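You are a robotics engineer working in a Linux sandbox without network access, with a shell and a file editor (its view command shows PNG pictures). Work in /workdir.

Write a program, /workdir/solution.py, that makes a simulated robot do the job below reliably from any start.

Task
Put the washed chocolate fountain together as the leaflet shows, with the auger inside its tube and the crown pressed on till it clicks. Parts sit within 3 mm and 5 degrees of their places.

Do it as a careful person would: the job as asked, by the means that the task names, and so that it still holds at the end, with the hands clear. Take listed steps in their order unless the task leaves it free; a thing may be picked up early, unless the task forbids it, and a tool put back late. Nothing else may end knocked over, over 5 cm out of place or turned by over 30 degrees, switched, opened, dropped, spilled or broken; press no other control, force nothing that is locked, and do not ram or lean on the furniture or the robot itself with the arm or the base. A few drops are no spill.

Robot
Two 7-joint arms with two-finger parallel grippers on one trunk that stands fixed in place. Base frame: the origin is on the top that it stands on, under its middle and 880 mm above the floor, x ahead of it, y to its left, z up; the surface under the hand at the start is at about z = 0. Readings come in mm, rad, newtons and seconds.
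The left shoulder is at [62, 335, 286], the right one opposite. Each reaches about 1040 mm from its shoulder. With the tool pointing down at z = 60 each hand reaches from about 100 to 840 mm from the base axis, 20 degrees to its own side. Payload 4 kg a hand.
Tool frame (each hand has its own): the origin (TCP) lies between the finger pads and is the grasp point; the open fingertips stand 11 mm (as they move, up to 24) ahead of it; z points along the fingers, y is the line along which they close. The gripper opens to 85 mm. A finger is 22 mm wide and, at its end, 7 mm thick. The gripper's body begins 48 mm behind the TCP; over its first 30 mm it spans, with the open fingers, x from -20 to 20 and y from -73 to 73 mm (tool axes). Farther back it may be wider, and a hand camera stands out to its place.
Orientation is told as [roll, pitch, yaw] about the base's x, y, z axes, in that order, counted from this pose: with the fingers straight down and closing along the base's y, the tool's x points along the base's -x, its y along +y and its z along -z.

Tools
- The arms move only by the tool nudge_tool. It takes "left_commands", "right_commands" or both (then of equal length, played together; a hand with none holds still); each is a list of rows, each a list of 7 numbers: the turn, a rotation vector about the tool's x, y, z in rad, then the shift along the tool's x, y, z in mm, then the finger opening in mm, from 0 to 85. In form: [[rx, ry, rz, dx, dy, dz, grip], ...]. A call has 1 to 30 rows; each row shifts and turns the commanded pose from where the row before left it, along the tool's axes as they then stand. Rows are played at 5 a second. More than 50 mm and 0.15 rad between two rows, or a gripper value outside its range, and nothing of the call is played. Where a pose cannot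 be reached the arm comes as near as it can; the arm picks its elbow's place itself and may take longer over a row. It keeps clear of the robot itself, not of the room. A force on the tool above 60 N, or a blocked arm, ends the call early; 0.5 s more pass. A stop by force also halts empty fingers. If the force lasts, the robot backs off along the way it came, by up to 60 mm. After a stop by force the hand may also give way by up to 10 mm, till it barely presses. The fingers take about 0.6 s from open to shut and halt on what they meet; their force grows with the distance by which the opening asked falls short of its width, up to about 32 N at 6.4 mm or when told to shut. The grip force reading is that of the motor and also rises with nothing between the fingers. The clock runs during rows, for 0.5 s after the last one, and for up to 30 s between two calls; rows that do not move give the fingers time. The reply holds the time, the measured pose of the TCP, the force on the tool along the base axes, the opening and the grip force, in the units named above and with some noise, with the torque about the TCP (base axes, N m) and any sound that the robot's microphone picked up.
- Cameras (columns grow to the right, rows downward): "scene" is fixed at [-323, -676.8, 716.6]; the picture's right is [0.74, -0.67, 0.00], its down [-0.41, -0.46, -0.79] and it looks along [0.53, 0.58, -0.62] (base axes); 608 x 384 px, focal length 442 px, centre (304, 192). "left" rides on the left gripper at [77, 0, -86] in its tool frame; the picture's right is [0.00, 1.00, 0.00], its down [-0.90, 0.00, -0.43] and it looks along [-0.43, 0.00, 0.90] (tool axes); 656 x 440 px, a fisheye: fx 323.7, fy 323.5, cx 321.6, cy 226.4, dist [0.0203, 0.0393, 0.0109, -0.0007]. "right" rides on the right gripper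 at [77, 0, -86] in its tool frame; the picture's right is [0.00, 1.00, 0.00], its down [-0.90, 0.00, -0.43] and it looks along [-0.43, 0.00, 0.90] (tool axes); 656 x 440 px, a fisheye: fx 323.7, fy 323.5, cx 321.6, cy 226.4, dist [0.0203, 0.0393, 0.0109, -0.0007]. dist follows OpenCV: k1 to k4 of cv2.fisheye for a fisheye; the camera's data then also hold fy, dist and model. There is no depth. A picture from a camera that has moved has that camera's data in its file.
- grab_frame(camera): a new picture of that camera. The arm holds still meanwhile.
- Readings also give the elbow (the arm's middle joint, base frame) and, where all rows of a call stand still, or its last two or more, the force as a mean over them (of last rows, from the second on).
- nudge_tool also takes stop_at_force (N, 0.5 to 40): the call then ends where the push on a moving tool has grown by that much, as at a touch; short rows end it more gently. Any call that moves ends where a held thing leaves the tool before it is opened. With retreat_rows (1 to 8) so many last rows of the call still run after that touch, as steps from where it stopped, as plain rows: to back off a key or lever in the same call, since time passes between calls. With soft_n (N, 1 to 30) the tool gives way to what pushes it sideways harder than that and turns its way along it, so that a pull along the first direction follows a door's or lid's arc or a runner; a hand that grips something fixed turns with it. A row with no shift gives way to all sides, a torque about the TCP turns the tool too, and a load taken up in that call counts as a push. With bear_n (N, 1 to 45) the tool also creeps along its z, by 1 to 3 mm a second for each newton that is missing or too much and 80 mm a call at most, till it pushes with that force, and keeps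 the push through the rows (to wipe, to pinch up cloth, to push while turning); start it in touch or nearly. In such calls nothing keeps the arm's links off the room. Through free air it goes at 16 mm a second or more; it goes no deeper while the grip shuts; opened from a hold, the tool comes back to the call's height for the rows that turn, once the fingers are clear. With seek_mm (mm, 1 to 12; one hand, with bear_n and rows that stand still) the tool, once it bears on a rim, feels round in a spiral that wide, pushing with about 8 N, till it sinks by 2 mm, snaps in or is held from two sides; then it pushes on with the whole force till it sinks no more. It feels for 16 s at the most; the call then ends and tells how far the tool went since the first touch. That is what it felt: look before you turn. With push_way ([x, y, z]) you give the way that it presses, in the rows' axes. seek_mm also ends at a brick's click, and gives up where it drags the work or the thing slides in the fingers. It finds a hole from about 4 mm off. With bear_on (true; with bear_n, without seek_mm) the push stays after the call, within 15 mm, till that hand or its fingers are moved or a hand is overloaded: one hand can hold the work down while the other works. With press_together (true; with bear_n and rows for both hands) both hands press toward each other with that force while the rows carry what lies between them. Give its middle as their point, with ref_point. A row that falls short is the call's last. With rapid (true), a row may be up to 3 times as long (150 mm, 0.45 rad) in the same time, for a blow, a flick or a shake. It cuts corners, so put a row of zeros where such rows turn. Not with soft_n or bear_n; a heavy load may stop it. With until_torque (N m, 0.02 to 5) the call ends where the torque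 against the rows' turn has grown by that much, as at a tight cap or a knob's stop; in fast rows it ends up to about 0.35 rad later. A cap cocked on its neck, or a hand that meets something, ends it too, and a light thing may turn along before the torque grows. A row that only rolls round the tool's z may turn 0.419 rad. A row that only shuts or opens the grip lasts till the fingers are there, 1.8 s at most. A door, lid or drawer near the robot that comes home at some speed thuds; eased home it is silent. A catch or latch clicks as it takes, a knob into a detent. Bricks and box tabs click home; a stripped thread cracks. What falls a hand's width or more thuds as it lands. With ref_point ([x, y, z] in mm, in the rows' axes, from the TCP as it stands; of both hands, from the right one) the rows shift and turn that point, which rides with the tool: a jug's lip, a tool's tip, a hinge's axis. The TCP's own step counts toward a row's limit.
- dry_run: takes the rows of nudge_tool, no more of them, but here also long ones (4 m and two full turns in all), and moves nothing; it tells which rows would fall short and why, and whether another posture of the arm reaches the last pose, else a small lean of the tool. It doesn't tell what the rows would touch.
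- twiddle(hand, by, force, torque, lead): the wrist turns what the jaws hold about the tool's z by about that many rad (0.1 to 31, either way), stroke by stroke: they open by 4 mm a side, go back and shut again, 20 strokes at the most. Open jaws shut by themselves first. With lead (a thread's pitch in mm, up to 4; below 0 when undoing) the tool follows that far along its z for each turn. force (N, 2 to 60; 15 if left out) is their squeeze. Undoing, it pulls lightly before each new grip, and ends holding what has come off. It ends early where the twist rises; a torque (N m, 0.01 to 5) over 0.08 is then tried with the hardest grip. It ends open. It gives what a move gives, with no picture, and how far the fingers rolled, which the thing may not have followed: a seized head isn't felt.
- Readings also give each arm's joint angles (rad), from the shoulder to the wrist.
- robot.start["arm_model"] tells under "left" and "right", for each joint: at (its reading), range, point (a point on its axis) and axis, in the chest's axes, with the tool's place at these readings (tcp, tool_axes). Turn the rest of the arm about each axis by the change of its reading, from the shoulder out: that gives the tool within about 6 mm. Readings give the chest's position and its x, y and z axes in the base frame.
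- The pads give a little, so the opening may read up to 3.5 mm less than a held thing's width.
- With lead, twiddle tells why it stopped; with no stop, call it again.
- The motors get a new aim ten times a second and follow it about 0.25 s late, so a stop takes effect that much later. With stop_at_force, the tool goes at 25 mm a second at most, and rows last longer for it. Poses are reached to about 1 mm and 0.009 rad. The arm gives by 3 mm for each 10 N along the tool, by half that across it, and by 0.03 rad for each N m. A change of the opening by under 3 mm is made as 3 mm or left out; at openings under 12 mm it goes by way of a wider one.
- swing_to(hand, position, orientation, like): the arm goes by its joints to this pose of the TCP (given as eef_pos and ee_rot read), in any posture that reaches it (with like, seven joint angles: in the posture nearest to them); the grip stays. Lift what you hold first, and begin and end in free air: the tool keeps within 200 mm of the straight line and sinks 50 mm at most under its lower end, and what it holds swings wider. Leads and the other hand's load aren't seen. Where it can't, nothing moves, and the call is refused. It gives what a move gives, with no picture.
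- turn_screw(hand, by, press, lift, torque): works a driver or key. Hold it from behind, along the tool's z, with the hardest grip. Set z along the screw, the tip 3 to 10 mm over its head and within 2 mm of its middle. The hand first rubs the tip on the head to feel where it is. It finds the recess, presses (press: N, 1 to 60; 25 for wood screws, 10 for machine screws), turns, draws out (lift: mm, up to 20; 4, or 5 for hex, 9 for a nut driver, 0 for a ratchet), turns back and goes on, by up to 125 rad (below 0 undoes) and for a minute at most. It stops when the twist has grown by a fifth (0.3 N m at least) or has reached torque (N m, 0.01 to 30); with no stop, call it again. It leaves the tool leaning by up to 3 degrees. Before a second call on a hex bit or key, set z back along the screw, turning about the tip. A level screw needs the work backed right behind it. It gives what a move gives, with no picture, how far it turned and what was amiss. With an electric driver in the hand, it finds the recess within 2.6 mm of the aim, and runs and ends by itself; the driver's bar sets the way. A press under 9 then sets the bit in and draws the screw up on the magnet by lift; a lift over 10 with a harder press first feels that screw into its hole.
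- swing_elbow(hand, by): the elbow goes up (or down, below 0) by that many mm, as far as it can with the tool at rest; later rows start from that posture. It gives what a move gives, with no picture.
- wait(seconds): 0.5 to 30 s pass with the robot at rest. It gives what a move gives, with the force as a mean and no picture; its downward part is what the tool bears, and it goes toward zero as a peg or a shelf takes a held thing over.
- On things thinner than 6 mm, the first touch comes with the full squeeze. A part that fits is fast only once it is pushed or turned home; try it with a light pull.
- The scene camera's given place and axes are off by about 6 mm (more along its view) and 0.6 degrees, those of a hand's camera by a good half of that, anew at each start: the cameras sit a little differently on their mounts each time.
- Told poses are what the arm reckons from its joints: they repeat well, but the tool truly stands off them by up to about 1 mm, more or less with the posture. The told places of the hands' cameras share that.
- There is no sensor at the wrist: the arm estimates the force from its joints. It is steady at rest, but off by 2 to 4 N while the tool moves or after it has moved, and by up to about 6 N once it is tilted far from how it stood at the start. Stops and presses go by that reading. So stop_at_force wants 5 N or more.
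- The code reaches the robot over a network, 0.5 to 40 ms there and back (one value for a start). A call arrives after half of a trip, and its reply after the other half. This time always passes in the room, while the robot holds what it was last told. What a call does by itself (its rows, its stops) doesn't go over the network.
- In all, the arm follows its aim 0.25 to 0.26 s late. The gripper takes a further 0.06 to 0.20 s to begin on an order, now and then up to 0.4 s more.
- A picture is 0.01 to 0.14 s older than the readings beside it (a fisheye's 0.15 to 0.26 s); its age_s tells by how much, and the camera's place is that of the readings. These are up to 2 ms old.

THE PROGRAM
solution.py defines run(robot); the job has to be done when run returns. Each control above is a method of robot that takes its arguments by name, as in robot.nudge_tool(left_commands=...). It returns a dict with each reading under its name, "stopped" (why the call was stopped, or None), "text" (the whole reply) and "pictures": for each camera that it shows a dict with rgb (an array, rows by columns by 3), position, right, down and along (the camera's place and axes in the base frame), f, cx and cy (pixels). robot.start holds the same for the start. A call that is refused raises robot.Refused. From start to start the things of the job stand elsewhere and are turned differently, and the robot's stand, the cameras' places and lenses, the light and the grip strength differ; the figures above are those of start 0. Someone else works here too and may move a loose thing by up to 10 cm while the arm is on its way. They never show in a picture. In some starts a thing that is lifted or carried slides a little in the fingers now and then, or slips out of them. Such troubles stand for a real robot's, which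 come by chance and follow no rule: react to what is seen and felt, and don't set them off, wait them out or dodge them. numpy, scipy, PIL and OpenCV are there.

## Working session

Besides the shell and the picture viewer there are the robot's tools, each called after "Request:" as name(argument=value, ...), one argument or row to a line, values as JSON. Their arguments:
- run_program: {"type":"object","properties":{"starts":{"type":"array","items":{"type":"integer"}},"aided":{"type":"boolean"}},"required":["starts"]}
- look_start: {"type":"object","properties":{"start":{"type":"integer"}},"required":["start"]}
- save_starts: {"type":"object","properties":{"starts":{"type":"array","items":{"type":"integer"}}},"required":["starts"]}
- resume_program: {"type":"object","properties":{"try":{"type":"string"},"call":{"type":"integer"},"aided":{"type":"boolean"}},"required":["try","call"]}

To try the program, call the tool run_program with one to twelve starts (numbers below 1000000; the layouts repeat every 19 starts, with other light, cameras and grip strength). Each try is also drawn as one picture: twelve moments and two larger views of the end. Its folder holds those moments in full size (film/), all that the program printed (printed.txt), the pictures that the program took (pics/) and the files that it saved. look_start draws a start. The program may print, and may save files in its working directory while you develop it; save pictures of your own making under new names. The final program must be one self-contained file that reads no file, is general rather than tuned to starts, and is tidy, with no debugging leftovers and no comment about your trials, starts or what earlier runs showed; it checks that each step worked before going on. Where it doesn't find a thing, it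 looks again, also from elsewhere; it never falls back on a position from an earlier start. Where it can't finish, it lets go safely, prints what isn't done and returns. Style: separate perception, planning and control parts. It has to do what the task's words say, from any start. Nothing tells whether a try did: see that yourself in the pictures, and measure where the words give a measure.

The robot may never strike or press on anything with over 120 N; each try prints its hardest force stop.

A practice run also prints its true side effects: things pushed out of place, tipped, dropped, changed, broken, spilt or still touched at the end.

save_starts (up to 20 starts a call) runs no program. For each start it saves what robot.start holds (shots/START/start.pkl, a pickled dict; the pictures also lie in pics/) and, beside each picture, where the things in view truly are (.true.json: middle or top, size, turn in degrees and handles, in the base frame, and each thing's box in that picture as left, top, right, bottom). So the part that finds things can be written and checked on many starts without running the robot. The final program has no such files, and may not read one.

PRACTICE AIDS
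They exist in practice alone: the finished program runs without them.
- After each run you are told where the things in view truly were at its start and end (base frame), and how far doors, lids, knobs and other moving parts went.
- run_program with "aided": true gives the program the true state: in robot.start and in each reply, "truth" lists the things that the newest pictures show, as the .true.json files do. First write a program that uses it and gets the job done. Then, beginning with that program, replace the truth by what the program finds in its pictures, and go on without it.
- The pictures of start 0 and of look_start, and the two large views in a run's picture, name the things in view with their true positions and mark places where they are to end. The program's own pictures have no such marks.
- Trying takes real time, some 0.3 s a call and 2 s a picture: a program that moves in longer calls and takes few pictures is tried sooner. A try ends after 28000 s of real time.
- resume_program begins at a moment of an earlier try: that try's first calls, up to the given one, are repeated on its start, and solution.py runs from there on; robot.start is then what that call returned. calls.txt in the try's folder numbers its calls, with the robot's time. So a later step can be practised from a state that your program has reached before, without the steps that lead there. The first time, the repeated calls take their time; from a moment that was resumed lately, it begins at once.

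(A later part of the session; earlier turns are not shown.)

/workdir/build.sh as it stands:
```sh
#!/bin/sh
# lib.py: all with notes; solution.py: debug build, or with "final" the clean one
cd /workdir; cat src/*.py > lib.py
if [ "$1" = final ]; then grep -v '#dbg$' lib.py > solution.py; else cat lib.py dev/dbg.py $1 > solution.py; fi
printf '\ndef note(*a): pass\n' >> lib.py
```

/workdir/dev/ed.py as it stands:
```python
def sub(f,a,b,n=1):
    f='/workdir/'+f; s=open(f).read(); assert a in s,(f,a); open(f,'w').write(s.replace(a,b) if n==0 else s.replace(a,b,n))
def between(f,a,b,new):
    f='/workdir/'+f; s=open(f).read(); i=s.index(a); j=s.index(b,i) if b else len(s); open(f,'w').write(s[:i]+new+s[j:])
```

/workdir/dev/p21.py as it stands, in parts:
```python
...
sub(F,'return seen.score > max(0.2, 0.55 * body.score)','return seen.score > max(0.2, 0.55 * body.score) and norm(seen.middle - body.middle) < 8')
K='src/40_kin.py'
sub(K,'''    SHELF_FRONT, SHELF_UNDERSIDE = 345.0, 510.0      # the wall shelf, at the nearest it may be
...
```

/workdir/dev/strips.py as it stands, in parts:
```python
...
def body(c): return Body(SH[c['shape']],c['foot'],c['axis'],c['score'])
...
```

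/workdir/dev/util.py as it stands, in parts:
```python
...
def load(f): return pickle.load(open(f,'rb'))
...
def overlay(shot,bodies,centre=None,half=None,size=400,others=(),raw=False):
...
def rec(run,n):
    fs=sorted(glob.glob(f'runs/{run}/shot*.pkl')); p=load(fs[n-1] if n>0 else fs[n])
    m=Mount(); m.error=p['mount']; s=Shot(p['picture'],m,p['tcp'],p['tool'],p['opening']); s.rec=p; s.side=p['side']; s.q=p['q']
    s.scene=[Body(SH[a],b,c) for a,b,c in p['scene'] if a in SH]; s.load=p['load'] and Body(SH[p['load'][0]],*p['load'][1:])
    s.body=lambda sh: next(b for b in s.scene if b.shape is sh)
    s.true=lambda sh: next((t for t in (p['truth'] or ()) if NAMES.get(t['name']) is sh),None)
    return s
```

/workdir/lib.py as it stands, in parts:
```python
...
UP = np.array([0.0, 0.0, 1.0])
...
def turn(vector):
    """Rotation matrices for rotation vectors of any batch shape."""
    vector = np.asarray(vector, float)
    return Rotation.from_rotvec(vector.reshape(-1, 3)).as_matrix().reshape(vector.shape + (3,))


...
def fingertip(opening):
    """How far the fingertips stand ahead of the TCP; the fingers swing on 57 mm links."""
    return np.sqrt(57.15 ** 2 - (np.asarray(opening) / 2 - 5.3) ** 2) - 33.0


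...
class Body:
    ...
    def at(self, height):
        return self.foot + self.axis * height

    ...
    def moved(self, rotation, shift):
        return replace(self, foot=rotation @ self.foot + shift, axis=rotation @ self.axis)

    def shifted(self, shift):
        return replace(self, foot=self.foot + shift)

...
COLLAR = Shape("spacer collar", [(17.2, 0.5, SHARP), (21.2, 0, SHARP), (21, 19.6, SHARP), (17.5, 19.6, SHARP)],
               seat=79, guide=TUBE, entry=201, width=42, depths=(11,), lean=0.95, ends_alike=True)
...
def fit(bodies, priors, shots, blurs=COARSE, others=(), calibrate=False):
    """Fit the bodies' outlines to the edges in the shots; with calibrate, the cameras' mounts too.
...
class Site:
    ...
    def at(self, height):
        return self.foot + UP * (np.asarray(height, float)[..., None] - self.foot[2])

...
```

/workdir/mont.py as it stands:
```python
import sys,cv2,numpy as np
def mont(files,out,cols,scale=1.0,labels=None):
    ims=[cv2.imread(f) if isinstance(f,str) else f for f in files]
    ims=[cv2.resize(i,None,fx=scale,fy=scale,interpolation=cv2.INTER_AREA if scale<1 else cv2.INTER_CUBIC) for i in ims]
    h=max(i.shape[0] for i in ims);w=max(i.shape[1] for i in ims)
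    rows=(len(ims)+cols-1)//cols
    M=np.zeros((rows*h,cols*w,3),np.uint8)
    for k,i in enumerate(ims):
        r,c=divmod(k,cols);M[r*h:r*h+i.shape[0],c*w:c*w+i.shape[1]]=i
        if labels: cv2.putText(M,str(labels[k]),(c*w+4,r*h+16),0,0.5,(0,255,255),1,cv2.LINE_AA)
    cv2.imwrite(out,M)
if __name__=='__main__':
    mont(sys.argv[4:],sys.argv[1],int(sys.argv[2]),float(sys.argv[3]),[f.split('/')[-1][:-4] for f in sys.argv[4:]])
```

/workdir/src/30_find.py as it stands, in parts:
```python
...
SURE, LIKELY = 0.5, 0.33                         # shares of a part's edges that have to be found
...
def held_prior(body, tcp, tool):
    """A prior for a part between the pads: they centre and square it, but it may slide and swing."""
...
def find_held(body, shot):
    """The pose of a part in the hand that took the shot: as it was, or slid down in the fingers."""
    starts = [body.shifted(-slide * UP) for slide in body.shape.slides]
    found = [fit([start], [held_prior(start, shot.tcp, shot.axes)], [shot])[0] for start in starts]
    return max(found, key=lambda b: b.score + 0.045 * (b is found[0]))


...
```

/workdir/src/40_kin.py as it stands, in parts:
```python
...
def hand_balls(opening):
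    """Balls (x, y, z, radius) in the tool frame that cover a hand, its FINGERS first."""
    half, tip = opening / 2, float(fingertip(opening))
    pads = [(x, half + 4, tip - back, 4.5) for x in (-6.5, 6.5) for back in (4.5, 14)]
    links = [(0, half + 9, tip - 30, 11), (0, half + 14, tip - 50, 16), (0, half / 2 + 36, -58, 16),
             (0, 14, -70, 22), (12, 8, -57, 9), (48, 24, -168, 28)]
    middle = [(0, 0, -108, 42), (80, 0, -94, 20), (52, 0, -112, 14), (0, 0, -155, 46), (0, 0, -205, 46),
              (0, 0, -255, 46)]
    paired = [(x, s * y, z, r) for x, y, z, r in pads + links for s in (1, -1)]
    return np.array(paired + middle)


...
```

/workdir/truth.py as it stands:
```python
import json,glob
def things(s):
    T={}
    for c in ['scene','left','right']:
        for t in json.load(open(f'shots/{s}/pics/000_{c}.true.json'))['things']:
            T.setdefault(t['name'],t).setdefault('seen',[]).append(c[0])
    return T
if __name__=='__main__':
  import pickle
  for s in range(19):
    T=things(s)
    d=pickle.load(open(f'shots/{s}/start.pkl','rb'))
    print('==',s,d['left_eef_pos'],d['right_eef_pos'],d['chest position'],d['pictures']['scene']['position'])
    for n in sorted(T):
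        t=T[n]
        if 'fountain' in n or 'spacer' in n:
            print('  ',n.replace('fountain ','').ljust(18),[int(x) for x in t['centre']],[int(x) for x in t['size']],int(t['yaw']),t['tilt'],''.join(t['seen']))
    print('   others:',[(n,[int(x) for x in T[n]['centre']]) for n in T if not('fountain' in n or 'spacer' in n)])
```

View /workdir/v/hand.png

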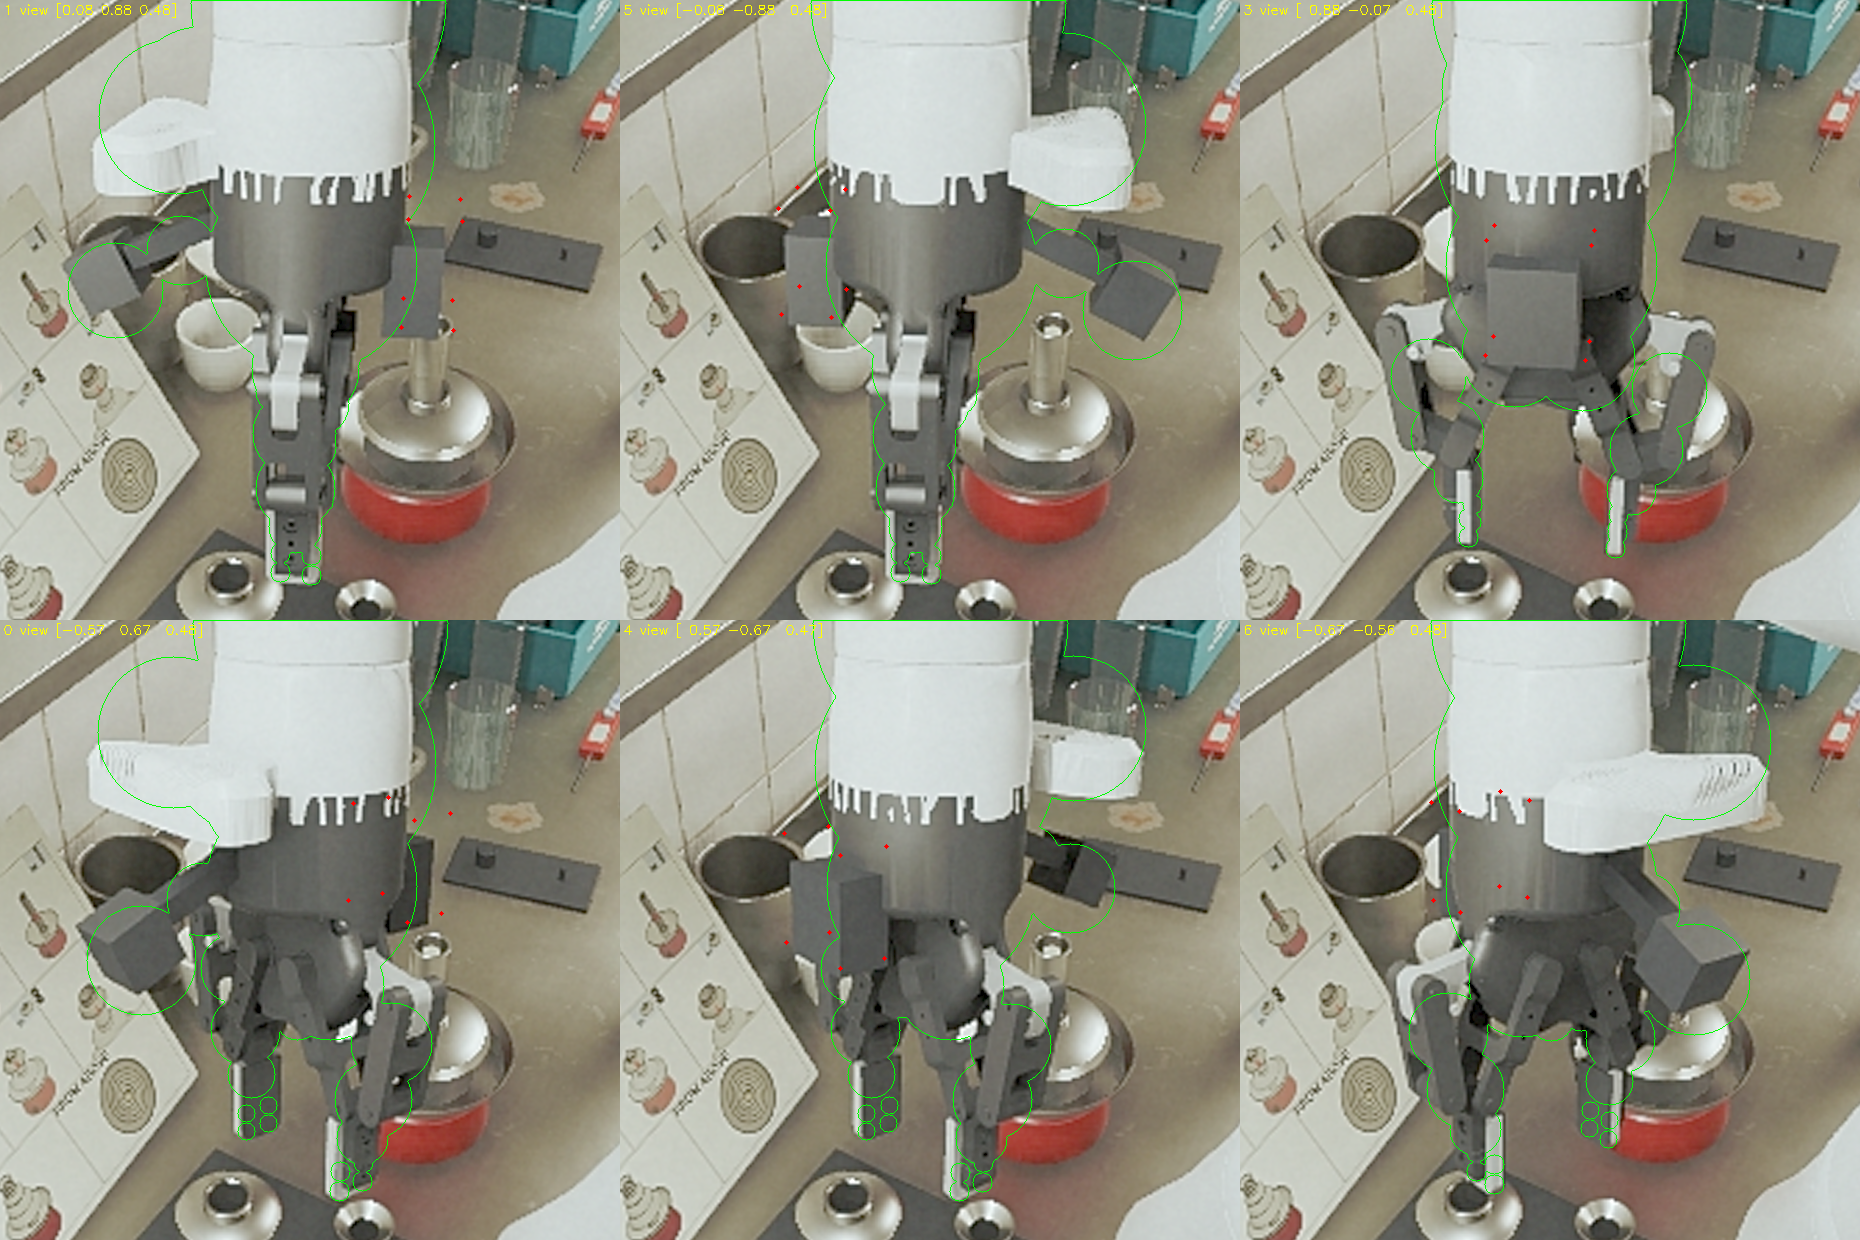

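```bash
cd /workdir && grep -h "PICK" runs/02[01]_*/log.txt | awk '{ for(i=1;i<=NF;i++) if($i=="lean") print $3, $(i+1), $(i+3)}' | sort | uniq -c; grep -h "LOWERED spacer" runs/02[01]_*/log.txt | awk '{print $NF}' | sort | uniq -c; grep -h "LOWERED large" runs/02[01]_*/log.txt | awk '{print $NF}' | sort -n| tr '\n' ' '; cat dev/tdrop.py; cat dev/troute.py; cat dev/sum.sh
```

```text
      1 auger 0.00 38
     11 auger 0.20 38
      1 auger 0.20 64
      3 auger 0.85 38
      1 auger 1.05 38
     12 bowl 0.20 25
      7 bowl 0.40 25
      1 bowl 0.60 25
      1 crown 0.00 16
     11 crown 0.20 16
      4 crown 0.40 16
     14 large 0.60 9.50
      1 large 0.85 9.50
     16 middle 0.60 9.50
     15 small 0.60 9.50
      2 small 0.85 9.50
     15 spacer 0.85 11
      3 spacer 1.05 11
      1 tube -1.05 36
      1 tube -1.05 64
      1 tube -1.30 36
     12 tube 0.40 36
      4 tube 0.60 36
      4 tube 1.05 36
      1 tube 1.05 64
      1 tube 1.05 85
      1 tube 1.30 20
      2 tube 1.30 85
     47 0.00
0.00 10.37 12.10 12.10 12.10 13.83 13.83 13.83 13.83 13.83 13.83 13.83 13.83 13.83 from tmap import *
def one(seed):
    r=np.random.default_rng(seed); st=[1,2,3,5,6,8,9,10,13,14,15,17,18][seed%13]; sh=(AUGER,TUBE)[seed%2]
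    B,O,best=ctx(st,1+seed%2); B.pop(sh,None); t=time.time()
    while 1:
        b=rested(sh,np.pi/2,r.uniform(0,6.28),0).shifted(B[BASE].foot+heading(r.uniform(2.4,7))*r.uniform(80,150))
        ax=b.at(np.linspace(0,sh.height,20)[:,None])
        if min(o.distance(ax).min() for o in B.values())>sh.radius and norm(ax[:,:2]).min()>100 and ax[:,0].max()<480: break
    gap=B[BASE].distance(ax).min()-sh.radius
    p=O[BOWL]; sites=[Site(p,12.,[]),Site(p+[30,-40,0],12.,[],0.3),Site(p+[-30,-40,0],12.,[],0.6),Site(p+[0,-20,0],12.,[],3.,True)]
    W=best(b,sites,155 if sh is AUGER and B[TUBE].tilt<1 else 90)
    return f'{seed} st{st} {sh.name[:3]} {b.middle[:2].round()} az{np.degrees(np.arctan2(b.axis[1],b.axis[0])):.0f} base{B[BASE].foot[:2].round()} gap{gap:.0f}: {fmt(W)} {time.time()-t:.0f}s'
if __name__=='__main__':
  with Pool(2) as p: print('\n'.join(p.map(one,list(map(int,sys.argv[1:])) or range(40),1)))
from util import *
from multiprocessing import Pool
C=chains(16); d=load('shots/16/start.pkl'); s=rec('018_start16',16)
qr=plan_parking(Room(C['right'],[],[],155),np.array(d['right_joint angles']),hand_balls(85))[0]
tcp,tool,p,_=C['right'].forward(qr); b=placed_balls(hand_balls(85),tcp,tool); oth=np.vstack([b[b[:,3]>15],arm_balls(p)])
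room=Room(C['left'],s.scene,oth,155.); balls=hand_balls(60)
def rq(r):
    while 1:
        if r.random()<0.25: G=plan_parking(room,r.uniform(-2,2,7),balls)
        else: G=plan_view(room,r.uniform(-2,2,7),balls,np.array([r.uniform(180,420),r.uniform(-450,520),0]),r.choice([290,400]),r.uniform(-3,3),r.choice([.1,.3,.6]))
        if len(G): return G[0]
def one(k):
    r=np.random.default_rng(k); a,g=rq(r),rq(r); t=time.time(); w=room.route(a,g,balls)
    return (len(w),norm(np.diff([a]+w,axis=0)).sum()/norm(g-a),time.time()-t) if w else (0,np.nan,time.time()-t)
with Pool(2) as p: R=np.array(p.map(one,range(160)))
print('fail',np.flatnonzero(R[:,0]==0),'hops',np.bincount(R[:,0].astype(int)),'stretch',np.nanmean(R[R[:,0]>1,1]),'time',R[:,2].mean(),R[:,2].max())
#!/bin/sh
# short digest of runs
for r in "$@"; do echo "== $r"; grep -E "TROUBLE|CRASH|MOVED|SEARCH|SET DOWN|way up|pressed|  ! |END|ON SITE.*False|Error|LOWERED.*step \[[^0]|LOWERED.*step \[0.[^0]" $r/log.txt | cut -c1-${W:-170} | head -${N:-25}; done
```

```bash
cd /workdir && export OMP_NUM_THREADS=1 && cat dev/tmap.py | head -30; time python3 dev/tdrop.py > /tmp/drop_before.txt; cat > dev/p22.py <<'EOF'
from ed import *
sub('src/40_kin.py','''             (0, 14, -70, 22), (12, 8, -57, 9), (48, 24, -168, 28)]
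    middle = [(0, 0, -108, 42), (80, 0, -94, 20), (52, 0, -112, 14), (0, 0, -155, 46), (0, 0, -205, 46),
              (0, 0, -255, 46)]''','''             (0, 14, -70, 22), (12, 8, -57, 9), (-43, 8, -91, 14), (50, 24, -162, 28)]
    middle = [(0, 0, -108, 42), (-38, 0, -108, 22), (80, 0, -96, 21), (52, 0, -112, 14), (0, 0, -155, 46),
              (0, 0, -205, 46), (0, 0, -255, 46)]''')
EOF
cd dev && python3 p22.py && cd .. && ./build.sh && time python3 dev/tdrop.py > /tmp/drop_after.txt; paste -d'\n' /tmp/drop_before.txt /tmp/drop_after.txt | cut -c1-150 | awk 'NR%2==1{a=$0} NR%2==0{split(a,x,": "); split($0,y,": "); sub(/ [0-9]+s$/,"",x[2]); sub(/ [0-9]+s$/,"",y[2]); if(x[2]!=y[2]) print a "\n      -> " y[2]}'
```

```text
from tplan import *
from multiprocessing import Pool
def ctx(st,nfit):
    d,C,B,T=setup(st); O={s:b.middle*[1,1,0] for s,b in B.items()}
    q={s:plan_parking(Room(C[s],[],[],155),np.array(d[s+'_joint angles']),hand_balls(85))[0] for s in C}
    def outline(s):
        tcp,tool,p,_=C[s].forward(q[s]); b=placed_balls(hand_balls(85),tcp,tool); return np.vstack([b[b[:,3]>15],arm_balls(p)])
    for sh in ORDER[:nfit]: B[sh]=Body(sh,B[BASE].foot+sh.seat*UP)
    def best(body,sites,floor):
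        W={side:plan_pick(Room(C[side],list(B.values()),outline('left' if side=='right' else 'right'),floor),q[side],body,sites) for side in C}
        return {s:w[0] for s,w in W.items() if w}
    return B,O,best
def fmt(W): return ' '.join(f'{s[0]}{w[0]:.1f}/{w[2].lean}/{w[2].depth}'+('L' if w[3].lying else '') for s,w in W.items()) or '-'
def one(a):
    x,y=a; B,O,best=ctx(11,2); del B[TUBE]; t=time.time()
    return f'{x},{y}: '+' | '.join(f'{az}: '+fmt(best(rested(TUBE,np.pi/2,np.radians(az),0).shifted([x,y,0]),[Site(np.array([x,y,0.]),12.,[])],90)) for az in range(0,360,45))+f' {time.time()-t:.0f}s'
if __name__=='__main__':
  with Pool(2) as p: print('\n'.join(p.map(one,[(x,y) for x in (200,290) for y in (-180,-260,-400)])))
0 st1 aug [374. -17.] az-142 base[272.  42.] gap28: r14.2/1.05/64L 1s
      -> r14.3/1.05/64L
1 st2 tub [254. -57.] az-19 base[338.  13.] gap7: l6.7/1.55/36L r7.9/-1.05/36L 4s
      -> l6.7/1.55/36L r8.6/-1.05/36L
3 st5 tub [ 328. -191.] az155 base[278. -69.] gap7: l7.2/1.3/85 3s
      -> l7.2/1.55/64L
4 st6 aug [275. -78.] az-21 base[269.  70.] gap55: l6.4/1.3/38 r7.2/1.55/38 5s
      -> l6.3/1.3/38 r7.3/1.55/38
7 st10 tub [169. -50.] az81 base[282.  34.] gap17: l5.9/1.3/36L r8.2/1.55/64L 5s
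      -> l5.9/1.3/36L r8.4/1.55/64L
11 st17 tub [190.  23.] az25 base[335.   2.] gap9: l6.0/1.3/64 r5.4/1.55/64 4s
      -> l6.0/1.3/64 r5.7/1.3/64
14 st2 aug [260. -90.] az-61 base[338.  13.] gap36: l4.9/1.3/38 r5.8/1.3/38 3s
      -> l5.0/1.3/38 r5.9/1.3/38
18 st8 aug [330.   0.] az-128 base[292. 107.] gap14: l2.0/1.05/38 r3.7/1.3/38 1s
      -> l1.9/1.05/38 r4.0/1.3/38
19 st9 tub [364.  53.] az-30 base[262.  11.] gap1: l7.2/1.3/36 r8.4/-1.05/36 2s
      -> l7.2/1.3/36 r8.4/1.3/64
20 st10 aug [337. -65.] az-107 base[282.  34.] gap0: l4.9/1.05/38 r6.6/1.3/38 3s
      -> l4.8/1.05/38 r6.7/1.3/38
23 st15 tub [356. -84.] az41 base[267.  24.] gap53: l6.3/1.3/36L r6.8/1.05/36 3s
      -> l6.4/1.3/36L r6.8/1.05/36
24 st17 aug [ 283. -106.] az119 base[335.   2.] gap16: l8.4/1.55/38L r12.0/1.3/38L 2s
      -> l8.5/1.55/38L r12.1/1.3/38L
25 st18 tub [188. 104.] az58 base[258.  40.] gap7: l7.6/1.3/20 r4.9/1.3/20 2s
      -> l7.7/1.3/20 r4.9/1.3/20
28 st3 aug [248. -45.] az-77 base[346.  51.] gap35: l3.1/1.3/64 r4.2/1.55/38 4s
      -> l3.1/1.3/38 r4.2/1.3/38
31 st8 tub [185.  83.] az-106 base[292. 107.] gap10: l1.9/1.05/36 r3.3/1.3/36 1s
      -> l1.9/1.05/36 r3.5/1.3/36
33 st10 tub [ 325. -103.] az160 base[282.  34.] gap29: l4.6/1.3/85 r6.9/1.55/64 3s
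      -> l5.2/1.3/64 r8.7/1.55/50
34 st13 aug [164. -73.] az-126 base[176.  62.] gap3: l3.5/1.3/64 r9.8/1.55/64 3s
      -> l3.5/1.3/64 r9.9/-1.55/64L
35 st14 tub [ 317. -165.] az122 base[346. -23.] gap19: l4.4/1.3/85 r9.7/-0.85/20L 4s
      -> l5.4/1.3/85 r9.7/-0.85/20L
36 st15 aug [155.   5.] az101 base[267.  24.] gap32: l9.0/1.05/20L r5.4/1.3/20 1s
      -> l8.9/1.05/20L r5.4/1.3/20
38 st18 aug [333. -37.] az-95 base[258.  40.] gap0: l5.1/1.05/38 r5.7/1.3/38 3s
      -> l5.0/1.05/38 r5.7/1.3/38
real	0m55.410s
user	1m47.661s
sys	0m0.322s

real	1m1.233s
user	1m59.158s
sys	0m0.346s
```

```bash
cd /workdir && grep -n "PICK spacer" runs/021_start29/log.txt; awk '/PICK spacer/{f=1} f{print}' runs/021_start29/log.txt | grep -v "feel\|CARRY" | cut -c1-210 | head -60
```

```text
151:277 PICK spacer collar right cost 1.83 lean 0.85 depth 11 toward [0.2,0.9,-0.4]   
303:506 PICK spacer collar left cost 2.11 lean 0.85 depth 11 toward [-0.4,0.9,0.0]   
321:557 PICK spacer collar right cost 1.89 lean 1.05 depth 11 toward [-0.0,1.0,-0.2]   
277 PICK spacer collar right cost 1.83 lean 0.85 depth 11 toward [0.2,0.9,-0.4]   
278   shot 28 right wall 970
278 seen <spa 0.72 [243.1,436.4,17.0] t21.2 err[1.1,0.4,0.0] T22> [0.2,-1.3,-0.3]
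278 still 0.76 of 0.72
280   shot 29 right wall 974
280 seen <spa 0.70 [243.0,436.2,17.9] t21.9 err[1.0,0.2,0.9] T22> [-0.1,-0.2,0.9]
280 still 0.69 of 0.70
283 at grip [-0.7,0.1,0.5]
285 gripped 41.60 [1.9,0.0,-1.1] [-0.5,-0.0,0.2]
286   shot 30 right wall 982
286 load <spa 0.62 [244.3,437.2,121.3] t22.2 err[1.3,0.2,0.3] T22> change [0.4,1.4,0.7] [0.2,-0.2,0.3]
290   swing trouble the right arm refused a move: it found no way there; nothing moved from [1.2,0.8,-0.3,1.2,-0.0,-0.0,-0.1] to [1.3,0.7,-0.6,1.6,-2.1,-1.7,0.7]
301   swing right 2.34 rad 10.6s
301   travel right #2 2.50 rad 14.5s tcp [223.2,88.2,250.3] q [1.7,0.6,-0.1,1.6,-2.3,-1.4,0.8] qerr 0.06
301   shot 31 right wall 999
301 load <spa 0.14 [231.2,84.3,229.5] t0.1 err[5.2,-3.7,-6.5] T119> change [-0.4,0.4,-1.0] [-0.1,0.0,-0.1]
301 marker <bow 0.42 [282.0,33.2,71.0] t0.0 err[1.0,-0.8,0.0]> [0.1,-2.2,-0.1]
301 guide <tub 0.52 [281.9,34.0,130.0] t0.1 err[0.9,-1.0,-0.0]> [-0.2,0.7,-0.0]
304   shot 32 right wall 1004
304 load <spa 0.21 [281.1,34.1,225.5] t0.4 err[6.1,-3.9,-6.5] T119> change [-0.2,0.4,-1.0] [-0.1,0.0,-0.1]
308 ease [-0.5,-0.0,-0.3] [-0.2,-0.1,0.0] False
310 LOWERED spacer collar step [0.0,0.0,0.0] foot [0.0,0.7,123.6] lowest 0.00
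311   shot 33 right wall 1014
311 load <spa 0.19 [280.7,34.2,217.2] t0.3 err[5.7,-2.8,-6.8] T119> change [-0.1,0.3,-1.5] [-0.1,0.0,-0.1]
315 ease [-0.5,-0.4,-0.1] [0.1,-0.2,-0.0] False
317 LOWERED spacer collar step [0.0,0.0,0.0] foot [0.3,-0.2,123.4] lowest 0.00
320 LOWERED spacer collar step [0.8,0.0,0.0] foot [1.5,0.1,124.1] lowest 0.00
324 LOWERED spacer collar step [-0.7,0.6,0.0] foot [-0.3,0.3,122.3] lowest 0.00
325   shot 34 right wall 1031
325 load <spa 0.16 [280.2,34.0,216.0] t0.2 err[5.2,-3.0,-7.0] T119> change [-0.1,0.5,-1.5] [0.0,-0.0,0.0]
329 ease [-0.4,-0.2,-0.3] [0.1,-0.2,0.1] False
331 LOWERED spacer collar step [0.1,-1.1,0.0] foot [0.5,-0.8,122.4] lowest 0.00
334 LOWERED spacer collar step [0.7,1.0,0.0] foot [1.2,1.2,123.4] lowest 0.00
338 LOWERED spacer collar step [-1.3,-0.2,0.0] foot [-0.5,-0.0,122.4] lowest 0.00
341 LOWERED spacer collar step [1.3,-0.8,0.0] foot [1.7,-1.0,122.3] lowest 0.00
342   shot 35 right wall 1052
342 load <spa 0.21 [282.3,32.4,216.2] t0.3 err[5.3,-3.6,-6.8] T119> change [0.4,0.4,-1.5] [-0.0,0.0,-0.0]
347 ease [-0.2,0.4,0.2] [0.4,0.1,-0.1] False
348 LOWERED spacer collar step [-0.4,1.6,0.0] foot [-0.1,2.0,123.3] lowest 0.00
352 LOWERED spacer collar step [-0.8,-1.6,0.0] foot [-0.7,-1.0,122.6] lowest 0.00
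355 LOWERED spacer collar step [1.8,0.7,0.0] foot [1.8,1.6,123.3] lowest 0.00
358 LOWERED spacer collar step [-1.9,0.8,0.0] foot [-1.7,1.0,122.3] lowest 0.00
359   shot 36 right wall 1074
359 load <spa 0.17 [278.8,34.5,216.2] t0.4 err[5.8,-3.5,-7.8] T119> change [-0.2,0.7,-1.3] [-0.0,-0.0,-0.0]
364 ease [-0.2,0.2,0.0] [0.1,-0.2,0.1] False
365 LOWERED spacer collar step [0.9,-2.0,0.0] foot [1.1,-1.5,122.4] lowest 0.00
369 LOWERED spacer collar step [0.7,2.2,0.0] foot [0.3,3.1,123.7] lowest 0.00
372 LOWERED spacer collar step [-2.1,-1.2,0.0] foot [-1.9,-0.6,123.6] lowest 0.00
376 LOWERED spacer collar step [2.5,-0.6,0.0] foot [2.5,-0.1,122.8] lowest 0.00
377 TROUBLE the spacer collar did not go onto its place
379   shot 37 right wall 1121
379 load <spa 0.19 [282.6,33.1,229.2] t0.1 err[5.6,-3.9,-7.8] T119> change [-0.4,0.5,-1.2] [-0.0,0.0,-0.0]
382   swing right 0.53 rad 3.2s
382   travel right #0 0.52 rad 3.2s tcp [223.5,87.2,250.8] q [1.3,0.7,-0.6,1.6,-2.1,-1.7,0.7] qerr 0.01
382   shot 38 right wall 1126
382 load <spa 0.10 [231.5,83.3,229.2] t0.5 err[5.5,-3.7,-7.8] T119> change [-0.3,0.3,-1.4] [0.2,-0.0,0.2]
382 marker <bow 0.42 [282.0,33.3,71.1] t0.0 err[1.0,-0.7,0.1]> [-0.0,0.1,-0.0]
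382 guide <tub 0.55 [282.1,33.8,130.1] t0.1 err[1.1,-0.2,0.1]> [0.2,-0.3,0.1]
385   shot 39 right wall 1131
385 load <spa 0.20 [280.9,33.5,225.1] t0.3 err[5.9,-3.5,-7.9] T119> change [-0.1,0.5,-1.3] [-0.1,0.0,-0.1]
```

```bash
cd /workdir && grep -h " load <" runs/02[01]_*/log.txt | sed 's/.*load <\([a-z]*\) \([0-9.]*\).*/\1 \2/' | sort -k1,1 -k2,2n | awk '{a[$1]=a[$1]" "$2} END{for(k in a) print k, a[k]}' | cut -c1-260
```

```text
sma  0.42 0.45 0.46 0.46 0.47 0.47 0.48 0.48 0.48 0.48 0.49 0.49 0.50 0.50 0.51 0.51 0.51 0.52 0.52 0.52 0.52 0.52 0.53 0.53 0.53 0.53 0.53 0.53 0.54 0.54 0.54 0.54 0.55 0.55 0.55 0.56 0.56 0.56 0.57 0.57 0.57 0.57 0.57 0.57 0.61
tub  0.11 0.12 0.35 0.36 0.36 0.38 0.38 0.40 0.40 0.40 0.41 0.42 0.42 0.42 0.42 0.42 0.43 0.43 0.43 0.43 0.44 0.44 0.44 0.45 0.45 0.46 0.46 0.46 0.46 0.46 0.46 0.46 0.46 0.47 0.47 0.47 0.47 0.47 0.47 0.48 0.49 0.49 0.49 0.49 0.50 0.50 0.50 0.50 0.50 0.51 0.52 
aug  0.35 0.39 0.39 0.40 0.41 0.42 0.43 0.45 0.45 0.45 0.45 0.45 0.46 0.46 0.46 0.46 0.47 0.48 0.48 0.51 0.51 0.51 0.51 0.51 0.52 0.52 0.52 0.53 0.53 0.53 0.53 0.53 0.53 0.54 0.54 0.54 0.55 0.55 0.55 0.56 0.56 0.56 0.57 0.57 0.57 0.57 0.58 0.58 0.60 0.61
spa  0.05 0.10 0.14 0.16 0.16 0.17 0.17 0.17 0.19 0.19 0.19 0.19 0.20 0.21 0.21 0.51 0.51 0.54 0.54 0.55 0.55 0.56 0.56 0.56 0.58 0.58 0.58 0.58 0.58 0.59 0.59 0.59 0.59 0.59 0.59 0.60 0.60 0.61 0.61 0.61 0.62 0.62 0.62 0.62 0.62 0.62 0.63 0.63 0.64 0.64 0.65 
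cro  0.45 0.46 0.49 0.49 0.49 0.50 0.50 0.50 0.50 0.50 0.51 0.51 0.52 0.52 0.52 0.53 0.53 0.53 0.54 0.55 0.55 0.55 0.56 0.56 0.58 0.59 0.60 0.61 0.61 0.61 0.61 0.63 0.63 0.63 0.63 0.65 0.65 0.66 0.66 0.67 0.68 0.68 0.68 0.68 0.80
bow  0.46 0.48 0.48 0.49 0.51 0.51 0.51 0.51 0.52 0.52 0.52 0.52 0.52 0.53 0.53 0.53 0.53 0.53 0.53 0.54 0.54 0.55 0.55 0.55 0.55 0.56 0.56 0.57 0.57 0.57 0.57 0.57 0.58 0.58 0.58 0.58 0.58 0.58 0.58 0.59 0.59 0.59 0.60 0.60 0.60 0.61 0.63 0.64 0.68
mid  0.40 0.43 0.43 0.45 0.45 0.45 0.45 0.46 0.46 0.46 0.46 0.47 0.47 0.47 0.47 0.48 0.48 0.48 0.49 0.49 0.49 0.49 0.49 0.50 0.50 0.50 0.50 0.51 0.51 0.51 0.51 0.53 0.53 0.53 0.53 0.54 0.54 0.54 0.55 0.55 0.55 0.56 0.57 0.58 0.60
lar  0.41 0.41 0.45 0.46 0.47 0.47 0.48 0.48 0.49 0.49 0.50 0.50 0.51 0.51 0.51 0.51 0.51 0.52 0.52 0.52 0.52 0.52 0.52 0.53 0.53 0.53 0.53 0.54 0.54 0.54 0.54 0.54 0.54 0.54 0.54 0.55 0.55 0.55 0.56 0.56 0.56 0.56 0.57 0.58 0.58
```

```bash
cd /workdir && grep -E -B4 -A6 " load <(tub 0\.1|spa 0\.0)" runs/02[01]_*/log.txt | cut -c1-230 | sed 's/runs\/0//;s/log.txt//'
```

```text
20_start26/-1596   MOVED spray bottle trigger [321.0, -663.0, 35.0] [316.0, -663.0, 30.0] T None None
20_start26/-1596   MOVED spray bottle [394.0, -599.0, 34.0] [391.0, -601.0, 30.0] T 91 90
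20_start26/-1596   MOVED highball glass [408.0, -686.0, 31.0] [414.0, -675.0, 30.0] T 88 89
20_start26/-1596   shot 178 right wall 2207
20_start26/:1596 load <tub 0.11 [294.9,-510.4,126.6] t90.2 err[-0.1,1.6,1.6] T105> change [-1.4,0.7,-1.2] [0.2,-0.0,0.7]
20_start26/-1605   swing right 0.46 rad 2.0s
20_start26/-1605   travel right #0 2.36 rad 9.0s tcp [260.2,-242.5,181.4] q [-1.5,1.1,-0.9,2.4,-0.3,0.8,2.4] qerr 0.03
20_start26/-1605   shot 179 right wall 2219
20_start26/:1605 load <tub 0.12 [259.9,-225.4,178.1] t0.8 err[-0.1,-1.4,0.1] T16> change [-0.7,-0.4,-0.7] [0.2,-0.0,0.7]
20_start26/-1611 ease [0.2,0.4,0.8] [0.1,-0.0,-0.0] False
20_start26/-1613 feel [-0.0,-0.0,-20.0] -> [-0.1,-0.3,-10.7] F [2.6,-0.5,0.5] True
20_start26/-1613 SET DOWN <tub 0.00 [260.1,-224.9,71.0] t0.0 err[0.1,-0.9,-2.0] T16>
20_start26/-1625   swing right 2.57 rad 8.3s
20_start26/-1630   travel right #0 4.12 rad 13.7s tcp [260.4,-166.4,255.3] q [-1.2,-0.7,-1.5,1.9,-0.3,1.4,-1.8] qerr 0.09
20_start26/-1630 PICK tube right cost 1.70 lean 0.40 depth 36 toward [-0.0,-1.0,0.0]   
--
21_start29/-463 load <spa 0.19 [282.9,32.9,229.8] t0.1 err[5.9,-3.1,-7.2] T119> change [-0.5,0.6,-1.2] [-0.1,-0.0,-0.1]
21_start29/-466   swing right 0.55 rad 3.6s
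21_start29/-469   travel right #0 1.20 rad 6.3s tcp [239.1,426.7,140.2] q [1.1,0.9,-0.5,1.5,-1.3,-0.3,1.5] qerr 0.02
21_start29/-469   shot 45 right wall 1262
21_start29/:469 load <spa 0.05 [242.8,436.0,118.0] t0.2 err[2.8,7.0,-9.0] T119> change [0.1,-0.1,0.0] [-0.1,-0.0,-0.2]
21_start29/-476 ease [0.3,-0.1,-0.6] [0.2,-0.1,-0.0] False
21_start29/-478 feel [-0.0,-0.0,-30.0] -> [0.2,0.0,-9.1] F [2.0,-0.9,-1.4] True
21_start29/-478 SET DOWN <spa 0.62 [243.5,436.1,22.1] t0.2 err[3.5,7.1,-8.9] T119>
21_start29/-485   swing right 0.66 rad 4.3s
21_start29/-496   travel right #0 1.62 rad 14.7s tcp [215.3,-610.4,290.8] q [-0.0,0.1,1.1,1.9,-0.1,1.2,1.2] qerr 0.50
21_start29/-503   swing left 0.76 rad 2.9s
```

```bash
cd /workdir && export OMP_NUM_THREADS=1 && cat > dev/p23.py <<'EOF'
from ed import *
between('src/30_find.py','def find_held(','def find_on_site','''def find_held(body, shot):
    """The pose of a part in the hand that took the shot: as it was, slid down, or else swung between the pads."""
    def fitted(starts):
        return [fit([start], [held_prior(start, shot.tcp, shot.axes)], [shot])[0] for start in starts]

    found = fitted(body.shifted(-slide * UP) for slide in body.shape.slides)
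    best = max(found, key=lambda b: b.score + 0.045 * (b is found[0]))
    if best.score > LIKELY - 0.05:
        return best
    pads, step = shot.tcp + 15 * shot.axes[:, 2], 10 / max(0.7 * body.shape.height, 2 * body.shape.radius)
    swings = turn(np.outer(np.arange(-8, 9) * step, shot.axes[:, 1]))
    found = fitted(body.moved(swing, pads - swing @ pads - slide * UP) for swing in swings for slide in (0, 7))
    return max([best, *(b for b in fitted(sorted(found, key=lambda b: -b.score)[:3]) if b.score > LIKELY)],
               key=lambda b: b.score)


''')
EOF
cd dev && python3 p23.py && cd .. && ./build.sh && cat > dev/t16.py <<'EOF'
from util import *
for run,ns in (('021_start29',(30,31,32,33,35,37,38,44,45)),('020_start26',(178,179))):
  for n in ns:
    s=rec(run,n); c=s.load.moved(s.axes,s.tcp); t=time.time(); b=find_held(c,s); tr=s.true(c.shape)
    print(run,n,round(b.score,2),'tilt',round(np.degrees(b.tilt)),tr['tilt'],'err',b.middle-tr['centre'],'in tool',(b.middle-s.tcp)@s.axes,b.axis@s.axes,'was',c.axis@s.axes,f'{time.time()-t:.1f}s')
EOF
python3 dev/t16.py
```

```text
021_start29 30 0.62 tilt 22 22 err [1.3  0.21 0.25] in tool [-9.49  1.37 21.31] [ 0.76 -0.   -0.65] was [ 0.75 -0.   -0.66] 0.1s
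021_start29 31 0.14 tilt 0 119 err [ 5.18 -3.69 -6.5 ] in tool [-9.92  1.73 20.25] [ 0.75 -0.   -0.66] was [ 0.76 -0.   -0.65] 0.8s
021_start29 32 0.21 tilt 0 119 err [ 6.12 -3.9  -6.52] in tool [-9.73  1.73 20.32] [ 0.75 -0.   -0.66] was [ 0.76 -0.   -0.65] 0.9s
021_start29 33 0.19 tilt 0 119 err [ 5.68 -2.79 -6.76] in tool [-9.56  1.67 19.79] [ 0.75 -0.   -0.66] was [ 0.76 -0.   -0.65] 0.9s
021_start29 35 0.21 tilt 0 119 err [ 5.25 -3.64 -6.81] in tool [-9.91  1.79 20.52] [ 0.76 -0.   -0.66] was [ 0.76 -0.   -0.65] 0.9s
021_start29 37 0.19 tilt 0 119 err [ 5.55 -3.88 -7.79] in tool [-10.69   1.88  20.78] [ 0.76 -0.   -0.65] was [ 0.76 -0.   -0.65] 0.9s
021_start29 38 0.1 tilt 0 119 err [ 5.46 -3.72 -7.79] in tool [-10.62   1.71  20.71] [ 0.76 -0.   -0.65] was [ 0.76 -0.   -0.65] 0.9s
021_start29 44 0.19 tilt 0 119 err [ 5.93 -3.14 -7.2 ] in tool [-10.79   1.99  20.79] [ 0.75 -0.   -0.66] was [ 0.76 -0.   -0.65] 0.9s
021_start29 45 0.05 tilt 0 119 err [ 2.76  6.96 -8.97] in tool [-10.24   1.32  22.  ] [ 0.75 -0.   -0.66] was [ 0.76 -0.   -0.65] 0.9s
020_start26 178 0.5 tilt 104 105 err [1.23 0.61 1.44] in tool [ 1.83 -0.61 17.11] [ 1.    0.01 -0.01] was [ 0.96 -0.   -0.27] 0.9s
020_start26 179 0.57 tilt 15 16 err [ 2.37 -1.75  0.56] in tool [ 1.84  2.08 16.9 ] [ 1.    0.01 -0.01] was [ 0.96 -0.   -0.27] 0.8s
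```

```bash
cd /workdir && export OMP_NUM_THREADS=1 && cat > dev/t16.py <<'EOF'
from util import *
T=[]
for run,ns in (('021_start29',(29,30,31,32,45,46)),):
  for n in ns:
    s=rec(run,n); tr=s.true(COLLAR); print(n,tr and (tr['tilt'],tr['yaw'],(np.array(tr['centre'])-s.tcp)@s.axes),s.opening)
    T.append(overlay(s,[],s.tcp+20*s.axes[:,2],50,300))
cv2.imwrite('v/a.png',np.hstack(T))
EOF
python3 dev/t16.py
```

```text
Traceback (most recent call last):
  File "/workdir/dev/t16.py", line 5, in <module>
    s=rec(run,n); tr=s.true(COLLAR); print(n,tr and (tr['tilt'],tr['yaw'],(np.array(tr['centre'])-s.tcp)@s.axes),s.opening)
                                                                                                                 ^^^^^^^^^
AttributeError: 'Shot' object has no attribute 'opening'
```

View /workdir/v/a.png

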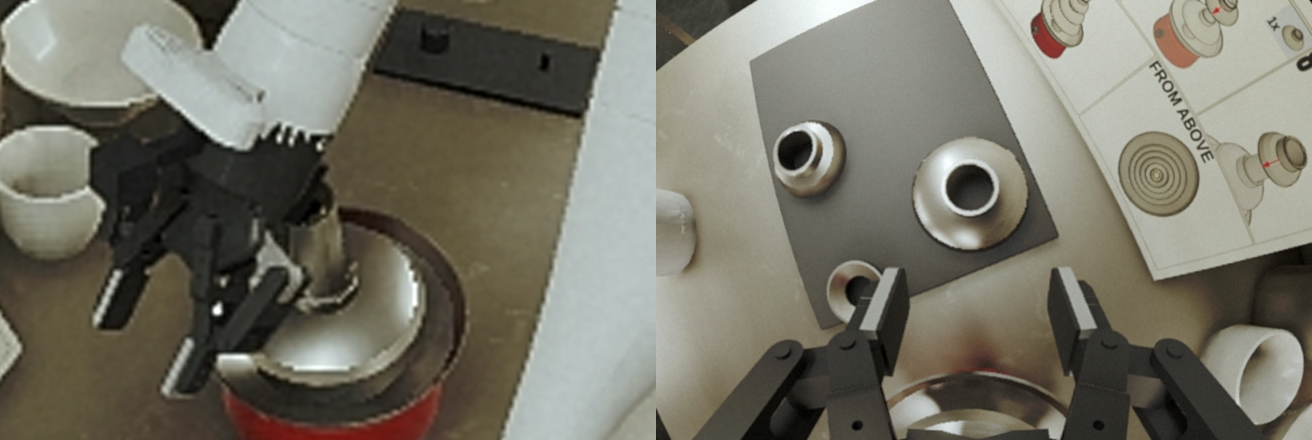

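```bash
cd /workdir && export OMP_NUM_THREADS=1 && sed -i "s/s.opening/s.rec['opening']/" dev/t16.py && python3 dev/t16.py
```

```text
29 (22, 27.0, array([-11.98,  -0.92,  59.19])) 57.2
30 (22, 27.0, array([-9.94,  0.11, 21.23])) 41.6
31 (119, -131.0, array([-8.96, -0.49, 11.48])) 40.8
32 (119, -131.0, array([-9.29, -0.46, 10.82])) 40.8
45 (119, -41.0, array([-8.35,  0.37, 10.51])) 40.8
46 (166, -58.0, array([ -8.94,   6.82, 146.76])) 56.8
```

View /workdir/v/a.png

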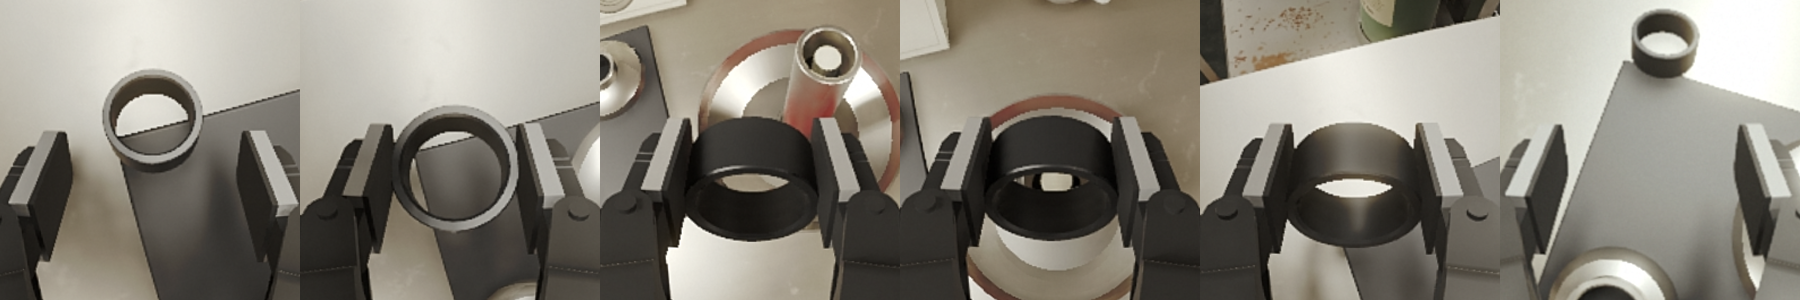

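```bash
cd /workdir && export OMP_NUM_THREADS=1 && cat > dev/p24.py <<'EOF'
from ed import *
between('src/30_find.py','    pads, step = shot.tcp','def find_on_site','''    axis = body.at(np.linspace(0, body.shape.height, 40)[:, None])
    x, _, z = ((axis - shot.tcp) @ shot.axes).T
    off_pads = np.maximum(np.maximum(np.abs(x) - 11, z - fingertip(body.shape.width)), 0)
    pivot = axis[off_pads == off_pads.min()].mean(axis=0)
    angles = np.arange(-11, 12) * 10 / max(0.7 * body.shape.height, 2 * body.shape.radius)
    found = fitted(body.moved(swing, pivot - swing @ pivot - slide * UP)
                   for swing in turn(np.outer(angles, shot.axes[:, 1])) for slide in (0, 7))
    found = fitted(sorted(found, key=lambda b: -b.score)[:3])
    return max([best, *(b for b in found if b.score > LIKELY)], key=lambda b: b.score)


''')
EOF
cd dev && python3 p24.py && cd .. && ./build.sh && cat > dev/t16.py <<'EOF'
from util import *
for run,ns in (('021_start29',(30,31,32,33,35,37,38,44,45)),('020_start26',(178,179))):
  for n in ns:
    s=rec(run,n); c=s.load.moved(s.axes,s.tcp); t=time.time(); b=find_held(c,s); tr=s.true(c.shape)
    print(run,n,round(b.score,2),'tilt',round(np.degrees(b.tilt)),tr['tilt'],'err',b.middle-tr['centre'],'in tool',(b.middle-s.tcp)@s.axes,b.axis@s.axes,'was',c.axis@s.axes,f'{time.time()-t:.1f}s')
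EOF
python3 dev/t16.py
```

```text
021_start29 30 0.62 tilt 22 22 err [1.3  0.21 0.25] in tool [-9.49  1.37 21.31] [ 0.76 -0.   -0.65] was [ 0.75 -0.   -0.66] 0.1s
021_start29 31 0.63 tilt 120 119 err [ 0.93 -1.25 -0.04] in tool [-8.18  0.47 12.43] [ 0.19 -0.    0.98] was [ 0.76 -0.   -0.65] 1.1s
021_start29 32 0.66 tilt 120 119 err [ 1.92 -1.38 -0.  ] in tool [-7.85  0.38 12.5 ] [ 0.19 -0.    0.98] was [ 0.76 -0.   -0.65] 1.1s
021_start29 33 0.68 tilt 120 119 err [ 1.39 -0.55 -0.72] in tool [-8.06  0.59 12.29] [ 0.19 -0.    0.98] was [ 0.76 -0.   -0.65] 1.1s
021_start29 35 0.67 tilt 120 119 err [ 0.96 -1.19 -0.1 ] in tool [-7.95  0.49 12.52] [ 0.19 -0.    0.98] was [ 0.76 -0.   -0.65] 1.1s
021_start29 37 0.65 tilt 120 119 err [ 1.35 -1.33 -0.86] in tool [-8.54  0.47 12.68] [ 0.19 -0.    0.98] was [ 0.76 -0.   -0.65] 1.2s
021_start29 38 0.63 tilt 120 119 err [ 0.93 -1.41 -0.15] in tool [-8.1   0.65 11.95] [ 0.19 -0.    0.98] was [ 0.76 -0.   -0.65] 1.2s
021_start29 44 0.66 tilt 120 119 err [ 1.72 -0.62 -0.12] in tool [-8.55  0.61 12.6 ] [ 0.19 -0.    0.98] was [ 0.76 -0.   -0.65] 1.0s
021_start29 45 0.61 tilt 120 119 err [ 0.62 -0.64 -1.03] in tool [-9.42  1.14 10.83] [ 0.19 -0.    0.98] was [ 0.76 -0.   -0.65] 0.9s
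020_start26 178 0.5 tilt 104 105 err [1.23 0.61 1.43] in tool [ 1.83 -0.61 17.12] [ 1.    0.01 -0.01] was [ 0.96 -0.   -0.27] 0.9s
020_start26 179 0.56 tilt 15 16 err [ 2.37 -1.74  0.57] in tool [ 1.84  2.08 16.9 ] [ 1.    0.01 -0.01] was [ 0.96 -0.   -0.27] 0.9s
```

```bash
cd /workdir && ls runs/021_start29 | grep -v shot | head; awk '$0 ~ /28[5-9]\.|29[0-9]\.|30[01]\./' runs/021_start29/calls.txt | cut -c1-330 | head -20
```

```text
calls.txt
film
film.png
log.txt
pics
printed.txt
solution.py
138 286.5 s nudge_tool
139 287.1 s grab_frame
140 290.4 s nudge_tool
141 296.8 s swing_to
142 301.0 s swing_to
143 301.6 s grab_frame
```

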